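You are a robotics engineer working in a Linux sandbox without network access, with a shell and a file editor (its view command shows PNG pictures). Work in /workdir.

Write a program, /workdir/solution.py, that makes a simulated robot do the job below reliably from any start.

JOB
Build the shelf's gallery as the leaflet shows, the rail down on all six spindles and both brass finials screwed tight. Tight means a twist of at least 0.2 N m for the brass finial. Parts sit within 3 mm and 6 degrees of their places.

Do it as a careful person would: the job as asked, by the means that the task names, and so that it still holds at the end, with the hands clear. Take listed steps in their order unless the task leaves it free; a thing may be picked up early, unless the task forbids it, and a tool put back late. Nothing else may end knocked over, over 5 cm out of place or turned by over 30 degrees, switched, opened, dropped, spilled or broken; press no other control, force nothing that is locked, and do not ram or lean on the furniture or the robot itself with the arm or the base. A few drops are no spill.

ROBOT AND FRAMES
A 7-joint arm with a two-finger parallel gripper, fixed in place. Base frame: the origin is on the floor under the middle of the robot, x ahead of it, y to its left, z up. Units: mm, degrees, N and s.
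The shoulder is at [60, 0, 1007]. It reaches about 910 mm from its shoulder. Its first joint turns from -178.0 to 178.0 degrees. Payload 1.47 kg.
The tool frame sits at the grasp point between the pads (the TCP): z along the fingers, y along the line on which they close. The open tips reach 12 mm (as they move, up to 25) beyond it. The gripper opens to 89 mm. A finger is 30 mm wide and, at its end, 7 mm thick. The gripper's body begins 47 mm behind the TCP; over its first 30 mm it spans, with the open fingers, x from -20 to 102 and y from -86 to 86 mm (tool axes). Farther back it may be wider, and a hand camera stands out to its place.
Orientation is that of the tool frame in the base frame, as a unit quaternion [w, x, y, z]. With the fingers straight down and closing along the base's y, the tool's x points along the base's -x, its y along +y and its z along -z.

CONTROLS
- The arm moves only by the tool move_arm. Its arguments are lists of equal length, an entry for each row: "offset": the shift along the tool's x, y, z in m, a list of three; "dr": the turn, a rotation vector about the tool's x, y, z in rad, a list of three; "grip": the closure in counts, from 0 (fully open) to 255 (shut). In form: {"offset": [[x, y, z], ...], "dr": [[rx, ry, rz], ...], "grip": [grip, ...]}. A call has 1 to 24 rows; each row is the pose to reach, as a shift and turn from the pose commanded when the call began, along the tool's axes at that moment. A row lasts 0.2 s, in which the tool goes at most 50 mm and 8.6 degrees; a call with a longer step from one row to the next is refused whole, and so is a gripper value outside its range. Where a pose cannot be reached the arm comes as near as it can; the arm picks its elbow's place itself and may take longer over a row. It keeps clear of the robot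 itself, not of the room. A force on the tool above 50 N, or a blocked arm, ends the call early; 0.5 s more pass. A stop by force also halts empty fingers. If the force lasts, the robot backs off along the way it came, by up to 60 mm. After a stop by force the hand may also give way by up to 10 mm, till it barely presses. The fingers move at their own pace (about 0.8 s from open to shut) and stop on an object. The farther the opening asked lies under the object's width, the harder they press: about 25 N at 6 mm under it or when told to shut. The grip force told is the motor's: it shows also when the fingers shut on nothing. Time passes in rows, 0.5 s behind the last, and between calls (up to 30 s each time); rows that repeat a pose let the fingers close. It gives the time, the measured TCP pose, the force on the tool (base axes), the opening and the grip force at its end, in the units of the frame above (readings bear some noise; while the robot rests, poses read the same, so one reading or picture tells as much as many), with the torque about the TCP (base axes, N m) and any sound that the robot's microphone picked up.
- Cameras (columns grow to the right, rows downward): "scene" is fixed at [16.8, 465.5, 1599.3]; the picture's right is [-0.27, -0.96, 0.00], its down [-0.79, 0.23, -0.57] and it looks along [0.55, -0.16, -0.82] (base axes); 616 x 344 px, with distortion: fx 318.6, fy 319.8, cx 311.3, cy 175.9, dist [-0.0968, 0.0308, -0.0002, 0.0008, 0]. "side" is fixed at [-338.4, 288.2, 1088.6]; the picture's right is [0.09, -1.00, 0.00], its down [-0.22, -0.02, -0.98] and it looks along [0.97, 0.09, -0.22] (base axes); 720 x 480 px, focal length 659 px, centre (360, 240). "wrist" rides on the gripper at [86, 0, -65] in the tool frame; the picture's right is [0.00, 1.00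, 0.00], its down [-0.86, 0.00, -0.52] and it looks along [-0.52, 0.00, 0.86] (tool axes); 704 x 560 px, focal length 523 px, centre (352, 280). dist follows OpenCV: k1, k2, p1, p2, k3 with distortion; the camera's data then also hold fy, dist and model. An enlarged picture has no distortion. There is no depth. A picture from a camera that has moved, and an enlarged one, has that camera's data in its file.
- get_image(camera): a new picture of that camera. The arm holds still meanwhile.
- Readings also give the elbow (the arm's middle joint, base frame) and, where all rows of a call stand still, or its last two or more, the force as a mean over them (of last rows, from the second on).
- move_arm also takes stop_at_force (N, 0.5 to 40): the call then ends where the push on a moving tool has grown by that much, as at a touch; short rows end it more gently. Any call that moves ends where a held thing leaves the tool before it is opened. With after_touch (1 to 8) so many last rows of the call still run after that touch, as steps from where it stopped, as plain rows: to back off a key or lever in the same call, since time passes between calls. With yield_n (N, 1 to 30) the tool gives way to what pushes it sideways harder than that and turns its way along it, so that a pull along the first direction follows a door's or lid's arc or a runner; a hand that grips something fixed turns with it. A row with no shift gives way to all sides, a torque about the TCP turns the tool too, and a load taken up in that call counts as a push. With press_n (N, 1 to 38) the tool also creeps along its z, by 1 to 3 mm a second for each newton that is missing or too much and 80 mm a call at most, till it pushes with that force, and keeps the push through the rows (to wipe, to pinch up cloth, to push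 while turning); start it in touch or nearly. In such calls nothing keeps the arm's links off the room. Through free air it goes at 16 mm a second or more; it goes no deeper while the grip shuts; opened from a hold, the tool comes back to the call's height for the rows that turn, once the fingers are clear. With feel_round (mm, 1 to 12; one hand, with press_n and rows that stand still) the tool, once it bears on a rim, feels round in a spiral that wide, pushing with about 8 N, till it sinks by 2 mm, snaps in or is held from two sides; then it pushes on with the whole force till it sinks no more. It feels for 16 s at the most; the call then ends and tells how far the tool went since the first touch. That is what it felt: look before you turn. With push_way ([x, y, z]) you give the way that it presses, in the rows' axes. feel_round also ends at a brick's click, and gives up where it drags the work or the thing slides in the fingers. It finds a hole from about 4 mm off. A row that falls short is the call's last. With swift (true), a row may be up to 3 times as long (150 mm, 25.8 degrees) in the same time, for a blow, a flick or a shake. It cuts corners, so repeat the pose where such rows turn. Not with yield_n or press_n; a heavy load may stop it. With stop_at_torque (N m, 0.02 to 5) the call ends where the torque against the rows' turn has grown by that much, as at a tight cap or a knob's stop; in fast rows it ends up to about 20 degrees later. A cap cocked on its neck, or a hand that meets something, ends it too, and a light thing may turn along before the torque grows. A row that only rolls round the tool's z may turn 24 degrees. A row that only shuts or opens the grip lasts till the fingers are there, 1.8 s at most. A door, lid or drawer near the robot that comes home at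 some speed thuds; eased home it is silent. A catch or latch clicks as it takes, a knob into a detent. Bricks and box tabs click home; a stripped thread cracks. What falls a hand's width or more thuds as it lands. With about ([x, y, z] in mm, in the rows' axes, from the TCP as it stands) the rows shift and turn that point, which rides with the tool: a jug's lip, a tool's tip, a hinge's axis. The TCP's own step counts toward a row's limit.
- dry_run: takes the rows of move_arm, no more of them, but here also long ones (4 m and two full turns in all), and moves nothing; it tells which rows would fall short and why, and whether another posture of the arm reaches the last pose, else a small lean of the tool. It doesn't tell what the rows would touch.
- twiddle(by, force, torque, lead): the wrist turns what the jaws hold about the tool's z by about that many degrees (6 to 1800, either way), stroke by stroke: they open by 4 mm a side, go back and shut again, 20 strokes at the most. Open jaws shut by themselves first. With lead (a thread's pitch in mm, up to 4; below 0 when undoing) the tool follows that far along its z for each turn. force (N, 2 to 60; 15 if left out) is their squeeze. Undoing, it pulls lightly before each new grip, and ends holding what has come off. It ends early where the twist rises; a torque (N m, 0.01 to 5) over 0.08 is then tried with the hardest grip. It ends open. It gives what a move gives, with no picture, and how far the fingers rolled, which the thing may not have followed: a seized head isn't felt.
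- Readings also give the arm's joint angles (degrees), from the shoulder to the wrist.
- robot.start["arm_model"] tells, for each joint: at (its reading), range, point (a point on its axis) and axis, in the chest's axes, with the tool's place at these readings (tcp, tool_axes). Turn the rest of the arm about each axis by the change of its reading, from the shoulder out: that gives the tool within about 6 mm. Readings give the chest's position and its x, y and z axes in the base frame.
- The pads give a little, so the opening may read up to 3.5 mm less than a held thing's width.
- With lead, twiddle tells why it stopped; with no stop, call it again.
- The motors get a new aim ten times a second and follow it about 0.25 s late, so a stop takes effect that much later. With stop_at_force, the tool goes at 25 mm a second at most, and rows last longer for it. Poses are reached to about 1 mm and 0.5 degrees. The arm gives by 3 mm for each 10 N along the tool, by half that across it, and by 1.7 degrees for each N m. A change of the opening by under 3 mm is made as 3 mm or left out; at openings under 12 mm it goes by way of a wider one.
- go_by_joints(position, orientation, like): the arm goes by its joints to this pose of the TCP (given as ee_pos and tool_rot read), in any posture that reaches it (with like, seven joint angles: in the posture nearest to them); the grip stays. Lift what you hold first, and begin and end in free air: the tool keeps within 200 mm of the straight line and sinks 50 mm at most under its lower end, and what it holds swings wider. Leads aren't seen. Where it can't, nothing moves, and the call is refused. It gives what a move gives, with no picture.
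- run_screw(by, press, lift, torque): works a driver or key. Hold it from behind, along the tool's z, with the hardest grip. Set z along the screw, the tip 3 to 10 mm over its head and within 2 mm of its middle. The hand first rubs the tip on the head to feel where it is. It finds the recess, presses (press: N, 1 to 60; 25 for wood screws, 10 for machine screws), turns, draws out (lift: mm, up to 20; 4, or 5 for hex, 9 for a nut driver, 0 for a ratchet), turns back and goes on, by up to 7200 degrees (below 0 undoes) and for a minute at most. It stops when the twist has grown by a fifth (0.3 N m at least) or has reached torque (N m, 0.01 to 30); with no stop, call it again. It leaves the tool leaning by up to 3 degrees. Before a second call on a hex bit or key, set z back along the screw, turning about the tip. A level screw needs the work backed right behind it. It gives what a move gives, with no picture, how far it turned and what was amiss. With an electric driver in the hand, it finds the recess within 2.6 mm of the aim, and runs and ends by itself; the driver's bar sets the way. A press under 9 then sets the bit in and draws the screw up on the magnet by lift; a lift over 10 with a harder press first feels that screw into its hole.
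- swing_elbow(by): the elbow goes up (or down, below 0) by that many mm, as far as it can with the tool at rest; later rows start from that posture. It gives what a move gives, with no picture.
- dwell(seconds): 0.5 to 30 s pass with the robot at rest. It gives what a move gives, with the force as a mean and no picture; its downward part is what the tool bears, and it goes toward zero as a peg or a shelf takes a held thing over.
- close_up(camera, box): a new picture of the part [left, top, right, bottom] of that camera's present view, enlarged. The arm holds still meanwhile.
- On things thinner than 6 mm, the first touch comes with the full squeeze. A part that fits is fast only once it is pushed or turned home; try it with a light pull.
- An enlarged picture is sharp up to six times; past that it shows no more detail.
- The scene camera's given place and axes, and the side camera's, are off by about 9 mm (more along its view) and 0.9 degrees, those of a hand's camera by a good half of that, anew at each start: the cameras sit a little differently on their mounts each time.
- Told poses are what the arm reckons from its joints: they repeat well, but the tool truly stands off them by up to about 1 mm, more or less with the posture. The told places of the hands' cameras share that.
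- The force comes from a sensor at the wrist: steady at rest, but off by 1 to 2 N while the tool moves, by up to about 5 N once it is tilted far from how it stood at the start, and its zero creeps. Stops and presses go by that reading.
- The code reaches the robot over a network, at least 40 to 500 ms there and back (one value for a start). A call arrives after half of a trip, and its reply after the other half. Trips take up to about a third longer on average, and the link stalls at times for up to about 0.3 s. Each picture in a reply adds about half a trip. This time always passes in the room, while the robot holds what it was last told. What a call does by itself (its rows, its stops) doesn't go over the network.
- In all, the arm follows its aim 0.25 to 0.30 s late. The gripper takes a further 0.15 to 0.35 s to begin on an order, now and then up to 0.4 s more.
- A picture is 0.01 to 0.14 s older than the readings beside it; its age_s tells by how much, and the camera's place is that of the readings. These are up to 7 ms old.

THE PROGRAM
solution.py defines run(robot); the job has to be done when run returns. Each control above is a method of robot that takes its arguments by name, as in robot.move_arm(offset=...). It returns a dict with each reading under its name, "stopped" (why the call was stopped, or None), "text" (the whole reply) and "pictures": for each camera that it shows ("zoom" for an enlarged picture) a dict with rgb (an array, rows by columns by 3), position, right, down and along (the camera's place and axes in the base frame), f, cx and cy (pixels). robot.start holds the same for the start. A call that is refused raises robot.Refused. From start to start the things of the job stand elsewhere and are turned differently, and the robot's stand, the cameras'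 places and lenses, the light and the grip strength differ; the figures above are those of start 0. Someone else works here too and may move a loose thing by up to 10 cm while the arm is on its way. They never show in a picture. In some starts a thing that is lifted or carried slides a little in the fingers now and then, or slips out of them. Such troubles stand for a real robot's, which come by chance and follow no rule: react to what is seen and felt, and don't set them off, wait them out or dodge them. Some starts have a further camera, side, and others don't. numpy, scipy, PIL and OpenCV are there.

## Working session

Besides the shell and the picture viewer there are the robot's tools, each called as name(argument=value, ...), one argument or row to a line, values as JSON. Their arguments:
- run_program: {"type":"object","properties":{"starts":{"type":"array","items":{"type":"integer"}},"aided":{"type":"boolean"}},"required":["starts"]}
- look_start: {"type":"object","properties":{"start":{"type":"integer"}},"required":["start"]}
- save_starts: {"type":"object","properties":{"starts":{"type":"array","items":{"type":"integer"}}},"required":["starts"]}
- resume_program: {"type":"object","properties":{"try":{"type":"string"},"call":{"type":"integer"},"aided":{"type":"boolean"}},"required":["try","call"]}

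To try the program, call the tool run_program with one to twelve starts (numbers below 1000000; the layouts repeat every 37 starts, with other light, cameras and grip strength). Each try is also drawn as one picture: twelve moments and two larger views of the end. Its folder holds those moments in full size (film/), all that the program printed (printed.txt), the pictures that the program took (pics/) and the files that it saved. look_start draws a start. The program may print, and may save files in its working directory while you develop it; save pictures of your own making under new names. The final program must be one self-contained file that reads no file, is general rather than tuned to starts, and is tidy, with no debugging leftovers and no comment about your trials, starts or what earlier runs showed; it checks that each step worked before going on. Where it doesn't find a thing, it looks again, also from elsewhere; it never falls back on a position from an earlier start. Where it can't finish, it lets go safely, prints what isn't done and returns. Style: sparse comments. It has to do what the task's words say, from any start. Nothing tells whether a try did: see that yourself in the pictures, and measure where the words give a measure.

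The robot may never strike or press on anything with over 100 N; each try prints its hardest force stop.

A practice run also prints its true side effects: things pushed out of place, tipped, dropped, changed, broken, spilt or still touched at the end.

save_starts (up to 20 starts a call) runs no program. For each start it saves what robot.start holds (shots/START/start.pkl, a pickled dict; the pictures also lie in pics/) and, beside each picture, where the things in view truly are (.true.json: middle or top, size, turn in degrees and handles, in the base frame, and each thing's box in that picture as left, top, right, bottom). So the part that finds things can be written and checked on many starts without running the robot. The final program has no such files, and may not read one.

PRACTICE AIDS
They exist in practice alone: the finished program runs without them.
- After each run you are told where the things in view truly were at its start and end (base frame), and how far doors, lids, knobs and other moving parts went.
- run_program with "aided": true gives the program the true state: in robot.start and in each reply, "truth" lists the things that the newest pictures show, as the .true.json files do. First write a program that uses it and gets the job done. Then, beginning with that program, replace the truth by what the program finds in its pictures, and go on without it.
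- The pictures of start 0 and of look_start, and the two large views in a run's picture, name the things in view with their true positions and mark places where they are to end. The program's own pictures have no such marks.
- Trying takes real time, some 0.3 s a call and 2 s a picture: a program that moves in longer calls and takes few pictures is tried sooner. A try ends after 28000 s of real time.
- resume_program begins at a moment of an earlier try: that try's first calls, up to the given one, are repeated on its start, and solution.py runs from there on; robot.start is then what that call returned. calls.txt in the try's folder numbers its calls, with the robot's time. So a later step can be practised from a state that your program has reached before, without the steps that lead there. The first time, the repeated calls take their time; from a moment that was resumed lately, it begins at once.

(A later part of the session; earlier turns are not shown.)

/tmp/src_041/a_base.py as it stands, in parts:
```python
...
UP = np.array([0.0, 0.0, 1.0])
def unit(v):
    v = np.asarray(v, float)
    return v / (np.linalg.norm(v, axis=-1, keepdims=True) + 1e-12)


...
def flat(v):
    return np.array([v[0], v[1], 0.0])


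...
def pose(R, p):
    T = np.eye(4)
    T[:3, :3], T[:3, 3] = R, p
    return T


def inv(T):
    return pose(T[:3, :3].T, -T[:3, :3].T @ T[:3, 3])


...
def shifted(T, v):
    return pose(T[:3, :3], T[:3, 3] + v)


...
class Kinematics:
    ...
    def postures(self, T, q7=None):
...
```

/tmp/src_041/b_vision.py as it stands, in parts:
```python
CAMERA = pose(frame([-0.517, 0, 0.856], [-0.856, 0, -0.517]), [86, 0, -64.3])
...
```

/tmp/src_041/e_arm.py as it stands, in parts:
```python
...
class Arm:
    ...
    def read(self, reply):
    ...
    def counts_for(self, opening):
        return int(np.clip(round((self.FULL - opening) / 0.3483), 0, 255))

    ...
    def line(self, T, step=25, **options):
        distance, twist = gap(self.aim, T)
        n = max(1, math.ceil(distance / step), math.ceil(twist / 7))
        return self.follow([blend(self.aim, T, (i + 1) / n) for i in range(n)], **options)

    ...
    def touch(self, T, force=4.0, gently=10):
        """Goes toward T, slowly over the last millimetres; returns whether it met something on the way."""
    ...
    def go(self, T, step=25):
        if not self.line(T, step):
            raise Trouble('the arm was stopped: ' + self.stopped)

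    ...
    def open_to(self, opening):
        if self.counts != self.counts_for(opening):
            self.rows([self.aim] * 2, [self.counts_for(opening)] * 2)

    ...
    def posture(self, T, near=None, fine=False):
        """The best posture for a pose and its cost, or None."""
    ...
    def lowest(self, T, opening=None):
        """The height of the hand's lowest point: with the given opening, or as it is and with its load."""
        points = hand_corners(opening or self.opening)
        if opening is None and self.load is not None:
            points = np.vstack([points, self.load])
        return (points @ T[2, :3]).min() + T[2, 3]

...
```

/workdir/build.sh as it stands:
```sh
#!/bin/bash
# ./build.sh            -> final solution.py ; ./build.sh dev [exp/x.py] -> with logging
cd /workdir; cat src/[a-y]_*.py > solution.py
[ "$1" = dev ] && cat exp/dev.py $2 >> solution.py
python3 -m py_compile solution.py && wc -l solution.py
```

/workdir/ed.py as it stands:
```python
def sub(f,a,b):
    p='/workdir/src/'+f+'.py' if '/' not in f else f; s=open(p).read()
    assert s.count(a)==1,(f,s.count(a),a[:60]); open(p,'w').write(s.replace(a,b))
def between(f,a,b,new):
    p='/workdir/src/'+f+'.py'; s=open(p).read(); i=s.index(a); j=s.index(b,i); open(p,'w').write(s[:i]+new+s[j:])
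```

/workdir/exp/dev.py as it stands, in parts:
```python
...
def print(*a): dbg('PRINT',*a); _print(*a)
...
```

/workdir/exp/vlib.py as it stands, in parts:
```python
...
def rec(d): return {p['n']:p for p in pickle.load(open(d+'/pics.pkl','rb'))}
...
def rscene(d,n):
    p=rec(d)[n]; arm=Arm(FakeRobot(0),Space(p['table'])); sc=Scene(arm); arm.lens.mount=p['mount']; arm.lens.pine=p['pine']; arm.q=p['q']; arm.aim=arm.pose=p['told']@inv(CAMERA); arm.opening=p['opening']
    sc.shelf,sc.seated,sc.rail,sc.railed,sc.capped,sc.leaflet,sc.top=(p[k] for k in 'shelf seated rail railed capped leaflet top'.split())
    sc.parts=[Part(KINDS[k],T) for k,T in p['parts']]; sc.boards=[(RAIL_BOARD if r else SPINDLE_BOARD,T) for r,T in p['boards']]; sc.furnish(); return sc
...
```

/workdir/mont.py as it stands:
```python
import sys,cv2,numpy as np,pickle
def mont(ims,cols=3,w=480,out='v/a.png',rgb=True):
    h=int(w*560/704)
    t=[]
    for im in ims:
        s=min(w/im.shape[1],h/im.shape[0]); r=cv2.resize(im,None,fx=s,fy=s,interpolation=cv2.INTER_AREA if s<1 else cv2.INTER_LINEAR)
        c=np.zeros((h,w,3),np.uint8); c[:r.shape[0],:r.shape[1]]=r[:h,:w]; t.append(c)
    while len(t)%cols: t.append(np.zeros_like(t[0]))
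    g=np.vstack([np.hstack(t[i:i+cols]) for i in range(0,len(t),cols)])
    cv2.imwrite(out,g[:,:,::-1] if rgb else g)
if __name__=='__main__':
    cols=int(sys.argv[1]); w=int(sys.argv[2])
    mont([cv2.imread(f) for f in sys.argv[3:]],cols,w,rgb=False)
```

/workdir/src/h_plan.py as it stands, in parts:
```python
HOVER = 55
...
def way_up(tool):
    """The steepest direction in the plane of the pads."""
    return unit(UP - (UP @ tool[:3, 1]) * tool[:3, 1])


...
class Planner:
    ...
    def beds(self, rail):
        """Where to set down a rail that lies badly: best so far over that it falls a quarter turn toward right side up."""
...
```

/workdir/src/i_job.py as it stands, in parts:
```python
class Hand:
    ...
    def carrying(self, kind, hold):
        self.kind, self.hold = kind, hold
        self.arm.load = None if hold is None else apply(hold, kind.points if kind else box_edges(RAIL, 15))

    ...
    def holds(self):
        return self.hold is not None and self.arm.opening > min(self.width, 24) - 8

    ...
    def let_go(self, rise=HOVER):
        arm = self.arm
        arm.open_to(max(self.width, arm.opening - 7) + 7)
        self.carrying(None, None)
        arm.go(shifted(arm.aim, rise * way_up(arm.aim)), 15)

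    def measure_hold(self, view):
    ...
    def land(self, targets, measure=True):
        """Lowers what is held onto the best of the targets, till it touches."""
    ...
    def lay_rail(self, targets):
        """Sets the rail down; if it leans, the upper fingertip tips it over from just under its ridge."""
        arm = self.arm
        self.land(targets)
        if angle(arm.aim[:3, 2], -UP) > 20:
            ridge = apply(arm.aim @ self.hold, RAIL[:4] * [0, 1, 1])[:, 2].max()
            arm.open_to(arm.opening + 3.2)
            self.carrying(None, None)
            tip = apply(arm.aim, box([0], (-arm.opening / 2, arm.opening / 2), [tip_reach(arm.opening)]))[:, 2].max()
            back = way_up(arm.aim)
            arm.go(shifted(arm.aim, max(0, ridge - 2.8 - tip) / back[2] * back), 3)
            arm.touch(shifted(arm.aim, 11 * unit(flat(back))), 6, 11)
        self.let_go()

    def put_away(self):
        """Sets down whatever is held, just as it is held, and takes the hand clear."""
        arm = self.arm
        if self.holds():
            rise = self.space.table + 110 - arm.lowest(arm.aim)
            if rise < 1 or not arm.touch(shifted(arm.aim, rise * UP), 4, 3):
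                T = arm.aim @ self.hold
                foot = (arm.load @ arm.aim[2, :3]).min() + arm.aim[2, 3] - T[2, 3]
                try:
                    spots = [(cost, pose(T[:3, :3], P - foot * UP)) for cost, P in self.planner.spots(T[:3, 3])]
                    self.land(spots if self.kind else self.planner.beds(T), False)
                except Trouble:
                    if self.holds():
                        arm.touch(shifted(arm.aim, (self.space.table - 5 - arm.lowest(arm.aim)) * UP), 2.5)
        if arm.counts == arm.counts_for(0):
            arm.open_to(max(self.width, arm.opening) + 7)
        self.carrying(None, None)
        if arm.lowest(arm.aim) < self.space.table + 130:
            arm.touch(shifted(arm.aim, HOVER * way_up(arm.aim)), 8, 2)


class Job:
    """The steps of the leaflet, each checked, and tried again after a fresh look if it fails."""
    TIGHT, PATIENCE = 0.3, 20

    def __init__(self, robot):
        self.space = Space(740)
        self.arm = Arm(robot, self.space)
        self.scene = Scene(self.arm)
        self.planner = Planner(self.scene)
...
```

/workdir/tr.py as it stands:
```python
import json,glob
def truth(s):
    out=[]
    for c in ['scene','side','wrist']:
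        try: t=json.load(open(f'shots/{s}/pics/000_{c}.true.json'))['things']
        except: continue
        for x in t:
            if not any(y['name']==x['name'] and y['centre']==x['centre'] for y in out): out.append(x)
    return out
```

```bash
cd /workdir && cut -c1-200 runs/043_start54/log.txt | grep -v -E "fit_rail|track_shelf|standing|audit|take_stock" | head -n 70; tail -n 22 runs/043_start54/calls.txt | cut -c1-330
```

```text
> handle_rail
  < inspect_rail None T[389.7 318.4 763.2] z[-0.01 -0.01 -1.  ] 15s
  < rail_grasp (inf None)  
  < rail_grasp (323.45 G(psi-180 lean23 x0 z22 open31.3306114463023 w25))  13s
  #407 move_arm 2  p [220.3 373.5 911. ] F [-0.2  0.4  0.2] w 32.3 
  hover fit share 0.96 d [-0.    0.12  0.13] r [ 0.05 -0.01  0.05] [410]
  #411 move_arm 1  p [366.9 299.4 835.2] F [-0.1  0.3  0.3] w 32.3 
  #412 move_arm 17 {'stop_at_force': 4.0} p [384.  313.  783.9] F [-0.2  0.2  0.3] w 32.3 
  #413 move_arm 2  p [383.9 313.1 785.6] F [-0.3  0.1  3. ] w 24.1 
  #414 move_arm 8  p [383.1 313.2 838.9] F [-0.3  0.4 -0.3] w 23.5 
  > lay_rail list116
      route [68, 85, 84, 44] turn 99
      < measure_hold False rail hold [ 0.32  0.32 25.01] pitch -0.1 
      #419 move_arm 1  p [398.  325.8 815.7] F [ 0.   0.  -0.6] w 23.5 
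      #420 move_arm 14 {'stop_at_force': 2.5} p [398.1 325.8 785.4] F [-0.1 -0.3  0. ] w 23.5 stopped in row 13: TOUCH
    < land -2.09  11s
    #421 move_arm 2  p [398.1 325.9 785.4] F [-0.2  0.  -0.5] w 26.9 
    #422 move_arm 1  p [398.1 325.9 785.4] F [-0.2 -0.1 -0.4] w 26.9 
    #423 move_arm 8 {'stop_at_force': 6} p [406.6 332.1 785. ] F [-0.2  0.   0. ] w 26.9 
    #424 move_arm 2  p [406.5 332.1 785. ] F [-0.2  0.  -0.2] w 32.6 
    #425 move_arm 4  p [435.9 357.4 822.5] F [ 0.1 -0.2 -0.3] w 32.6 
  > survey
> handle_rail
  < inspect_rail None T[388.1 317.8 767.4] z[-0.77 -0.64 -0.  ] 14s
  < rail_grasp (inf None)  
  < rail_grasp (161.87 G(psi146 lean0 x0 z22 open27.000000000103682 w13))  
  #463 move_arm 2  p [419.  137.2 914.4] F [-0.3  0.4  0.5] w 26.9 
  hover fit share 1.00 d [-0.   -1.53 -0.08] r [0.01 0.09 0.05] [466]
  #467 move_arm 1  p [388.1 317.8 844.2] F [-0.4  0.   0.2] w 26.9 
  #468 move_arm 16 {'stop_at_force': 4.0} p [388.6 317.9 791.5] F [-0.1  0.1  0.2] w 26.9 
  #469 move_arm 2  p [388.5 317.7 791.5] F [-0.1  0.2  0.2] w 12.9 
  #470 move_arm 8  p [388.8 318.  846.6] F [-0.2  0.2 -0.2] w 12.9 
  > lay_rail list64
      route [72, 72, 54, 46] turn 66
      < measure_hold False rail hold [ 0.23  0.33 22.63] pitch 0.4 
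      #474 move_arm 1  p [403.  329.9 812.6] F [-0.3 -0.3 -0.7] w 12.9 
      #475 move_arm 14 {'stop_at_force': 2.5} p [402.9 330.1 784.9] F [-0.2  0.   0.2] w 12.9 stopped in row 11: TOUCH
    < land 0.56  7s
    #476 move_arm 2  p [402.9 330.1 784.9] F [-0.2 -0.1 -0.4] w 16.0 
    #477 move_arm 3  p [407.1 333.6 789.6] F [ 0.  -0.3 -0.3] w 16.0 
    #478 move_arm 8 {'stop_at_force': 6} p [415.7 340.5 790. ] F [-0.2 -0.3 -0.3] w 16.0 
    #479 move_arm 2  p [415.6 340.4 789.8] F [-0.1 -0.3 -0.4] w 20.1 
    #480 move_arm 4  p [434.9 356.3 813. ] F [-0.3 -0.6 -0.5] w 20.1 
    ! lay_rail the arm was stopped: fell short
  ! handle_rail the arm was stopped: fell short
PRINT looking again: the arm was stopped: fell short
> put_away
  #481 move_arm 13 {'stop_at_force': 8} p [434.5 356.4 814.4] F [-0.1 -0.3 -0.2] w 20.1 
  ! put_away the arm was stopped: fell short
PRINT looking again: the arm was stopped: fell short
> put_away
  #482 move_arm 13 {'stop_at_force': 8} p [435.  356.5 815.6] F [ 0.  -0.3 -0.4] w 20.1 
  ! put_away the arm was stopped: fell short
PRINT looking again: the arm was stopped: fell short
> put_away
  #483 move_arm 13 {'stop_at_force': 8} p [435.3 356.4 817.1] F [-0.1 -0.2 -0.1] w 20.1 
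  ! put_away the arm was stopped: fell short
PRINT looking again: the arm was stopped: fell short
> put_away
  #484 move_arm 13 {'stop_at_force': 8} p [435.2 356.4 818. ] F [-0.2 -0.2 -0.3] w 20.1 
  ! put_away the arm was stopped: fell short
PRINT looking again: the arm was stopped: fell short
> put_away
  #485 move_arm 13 {'stop_at_force': 8} p [435.9 356.5 818.8] F [ 0.1 -0.2 -0.4] w 20.1 
  ! put_away the arm was stopped: fell short
PRINT looking again: the arm was stopped: fell short
> put_away
  #486 move_arm 13 {'stop_at_force': 8} p [436.8 357.6 822.7] F [-0.1 -0.2 -0.3] w 20.1 
  ! put_away the arm was stopped: fell short
PRINT looking again: the arm was stopped: fell short
466 1057.3 s get_image
467 1058.6 s move_arm
468 1062.8 s move_arm
469 1064.6 s move_arm
470 1067.2 s move_arm
471 1069.7 s go_by_joints
472 1070.9 s go_by_joints
473 1071.3 s get_image
474 1072.7 s move_arm
475 1075.9 s move_arm
476 1077.8 s move_arm
477 1079.4 s move_arm
478 1081.9 s move_arm
479 1083.9 s move_arm
480 1085.4 s move_arm
481 1086.6 s move_arm
482 1087.8 s move_arm
483 1089.0 s move_arm
484 1090.2 s move_arm
485 1091.3 s move_arm
486 1092.8 s move_arm
487 1093.9 s move_arm
```

```bash
cd /workdir && cat > /tmp/q.py <<'E'
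exec(open('/workdir/exp/vlib.py').read())
d='runs/043_start54'; R=rec(d); print(R[473]['q'])
sc=rscene(d,473); a=sc.arm; print(a.model.low,a.model.high)
T=R[473]['told']@inv(CAMERA); q=R[473]['q']
for p in ([402.9,330.1,784.9],[415.6,340.4,789.8],[434.9,356.3,813],[443,363,832]):
    X=pose(T[:3,:3],p); print(p,a.posture(X,q),a.posture(X))
    Q=a.model.postures(X); Q=Q[np.abs(Q-q).max(1)<60]; print(Q[::3])
E
python3 /tmp/q.py
```

```text
[ 41.2  54.9   2.4  63.9   1.  109.  -86.5]
[-175. -116. -175.   -3. -175.  -95. -175.] [175. 118. 175. 181. 175. 178. 175.]
[402.9, 330.1, 784.9] (array([ 43.35,  57.48,  -1.28,  64.08,   3.23, 106.24, -88.  ]), np.float64(0.7058444304858587)) (array([ 43.35,  57.48,  -1.28,  64.08,   3.23, 106.24, -88.  ]), np.float64(0.7058444304858587))
[[  70.31   71.32  -55.06   61.35   39.79  116.63 -110.  ]
 [  53.17   59.01  -18.25   63.71   14.03  107.54  -95.  ]
 [  32.15   58.91   17.94   63.94   -8.99  106.73  -80.  ]
 [  15.25   70.41   53.11   62.05  -33.65  113.79  -65.  ]]
[415.6, 340.4, 789.8] (array([ 43.32,  62.09,  -1.64,  54.81,   3.5 , 110.91, -88.  ]), np.float64(0.8419039528218495)) (array([ 43.32,  62.09,  -1.64,  54.81,   3.5 , 110.91, -88.  ]), np.float64(0.8419039528218495))
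[[  63.43   71.02  -46.83   52.64   35.18  118.04 -105.  ]
 [  45.93   62.28   -6.8    54.73    6.95  111.13  -90.  ]
 [  27.18   66.18   31.63   54.12  -19.22  113.09  -75.  ]]
[434.9, 356.3, 813] (None, inf) (None, inf)
[]
[443, 363, 832] (None, inf) (None, inf)
[]
```

```bash
cd /workdir && PYTHONPATH=. python3 - <<'E'
from ed import *
sub('i_job',"        arm.go(shifted(arm.aim, rise * way_up(arm.aim)), 15)\n","        arm.line(shifted(arm.aim, rise * way_up(arm.aim)), 15)\n")
between('i_job','    def put_away(self','class Job:','''    def put_away(self):
        """Sets down whatever is held, just as it is held, and takes the hand clear."""
        arm = self.arm
        if self.holds():
            arm.line(shifted(arm.aim, max(1, self.space.table + 110 - arm.lowest(arm.aim)) * UP), 5, stop_at_force=4)
            if 'force' not in arm.stopped:
                T = arm.aim @ self.hold
                foot = (arm.load @ arm.aim[2, :3]).min() + arm.aim[2, 3] - T[2, 3]
                try:
                    spots = [(cost, pose(T[:3, :3], P - foot * UP)) for cost, P in self.planner.spots(T[:3, 3])]
                    self.land(spots if self.kind else self.planner.beds(T), False)
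                except Trouble:
                    if self.holds():
                        arm.line(shifted(arm.aim, (self.space.table - 5 - arm.lowest(arm.aim)) * UP), 3, stop_at_force=2.5)
        if arm.counts == arm.counts_for(0):
            arm.open_to(max(self.width, arm.opening) + 7)
        self.carrying(None, None)
        if arm.lowest(arm.aim) < self.space.table + 130:
            arm.line(shifted(arm.aim, HOVER * way_up(arm.aim)), 5, stop_at_force=8)


''')
sub('i_job',"""            arm.go(shifted(arm.aim, max(0, ridge - 2.8 - tip) / back[2] * back), 3)
            arm.touch(shifted(arm.aim, 11 * unit(flat(back))), 6, 11)""","""            arm.line(shifted(arm.aim, max(0, ridge - 2.8 - tip) / back[2] * back), 3)
            arm.line(shifted(arm.aim, 11 * unit(flat(back))), 1.5, stop_at_force=6)""")
E
python3 resume.py 043_start54 473 exp/x.py 480
```

```text
2246 solution.py
```

```bash
cd /workdir && python3 resume.py 043_start54 466 exp/x.py 466
```

```text
2246 solution.py
```

resume_program(
  try="043_start54",
  call=466,
  aided=true,
)

```text
start 54: the program ran to its end; ended at 1856 s after 224 calls; force stops 0; side effects: none; picture: runs/044_start54/film.png
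truly, at the start (base frame, mm): pine shelf board middle [537.0, 465.0, 791.0], turned -53.0 degrees; white gallery spindle middle [174.0, 586.0, 787.0], turned -45.0 degrees; green gallery spindle middle [224.0, 537.0, 787.0], turned -45.0 degrees; white gallery spindle middle [216.0, 629.0, 787.0], turned -45.0 degrees; gallery post middle [194.0, 716.0, 768.0], turned 86.0 degrees; white gallery spindle middle [668.0, 188.0, 787.0], turned -64.0 degrees; green gallery spindle middle [698.0, 125.0, 787.0], turned -64.0 degrees; white gallery spindle middle [722.0, 214.0, 787.0], turned -64.0 degrees; gallery post middle [652.0, 119.0, 777.0], turned -141.0 degrees; gallery rail middle [390.0, 321.0, 763.0], turned -50.0 degrees; brass finial middle [233.0, 749.0, 752.0], turned -61.0 degrees; brass finial middle [836.0, 176.0, 761.0], turned -160.0 degrees; baluster board middle [733.0, 180.0, 749.0], turned -64.0 degrees
truly, at the end (base frame, mm): pine shelf board middle [536.0, 461.0, 791.0], turned -53.0 degrees; white gallery spindle middle [492.0, 460.0, 790.0], turned -68.0 degrees; green gallery spindle middle [461.0, 502.0, 790.0], turned -67.0 degrees; white gallery spindle middle [429.0, 544.0, 790.0], turned -53.0 degrees; gallery post middle [398.0, 585.0, 790.0], turned 64.0 degrees; white gallery spindle middle [586.0, 335.0, 790.0], turned -71.0 degrees; green gallery spindle middle [555.0, 377.0, 790.0], turned -41.0 degrees; white gallery spindle middle [523.0, 418.0, 790.0], turned -41.0 degrees; gallery post middle [618.0, 294.0, 790.0], turned -136.0 degrees; gallery rail middle [507.0, 439.0, 825.0], turned -53.0 degrees; brass finial middle [398.0, 585.0, 847.0], turned 68.0 degrees; brass finial middle [617.0, 294.0, 847.0], turned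 -49.0 degrees; spindle board middle [237.0, 601.0, 749.0], turned -45.0 degrees; rail board middle [390.0, 321.0, 748.0], turned -50.0 degrees
the gallery is built
```

```bash
cd /workdir && ./build.sh dev && cat sm
```

```text
2232 solution.py
#!/bin/bash
# sm RUNNUMBER : troubles and retries of each start
for d in /workdir/runs/$1_*; do echo "== $(basename $d) $(grep END $d/log.txt) rods:$(grep -c ' rods \[' $d/log.txt) press:$(grep -c press_n $d/log.txt) feel:$(grep -c feel_round $d/log.txt) restage:$(grep -c '> restage' $d/log.txt) astray:$(grep -c 'measure_hold True' $d/log.txt) high:$(grep -o 'route \[.*\]' $d/log.txt | grep -o '[0-9]\+' | sort -n | tail -1)"; grep -n "PRINT\|Error" $d/log.txt | sed 's/PRINT //; s/looking again: //; s/; the commanded pose.*//' | cut -c1-110 | tr '\n' '|'; echo; done
```

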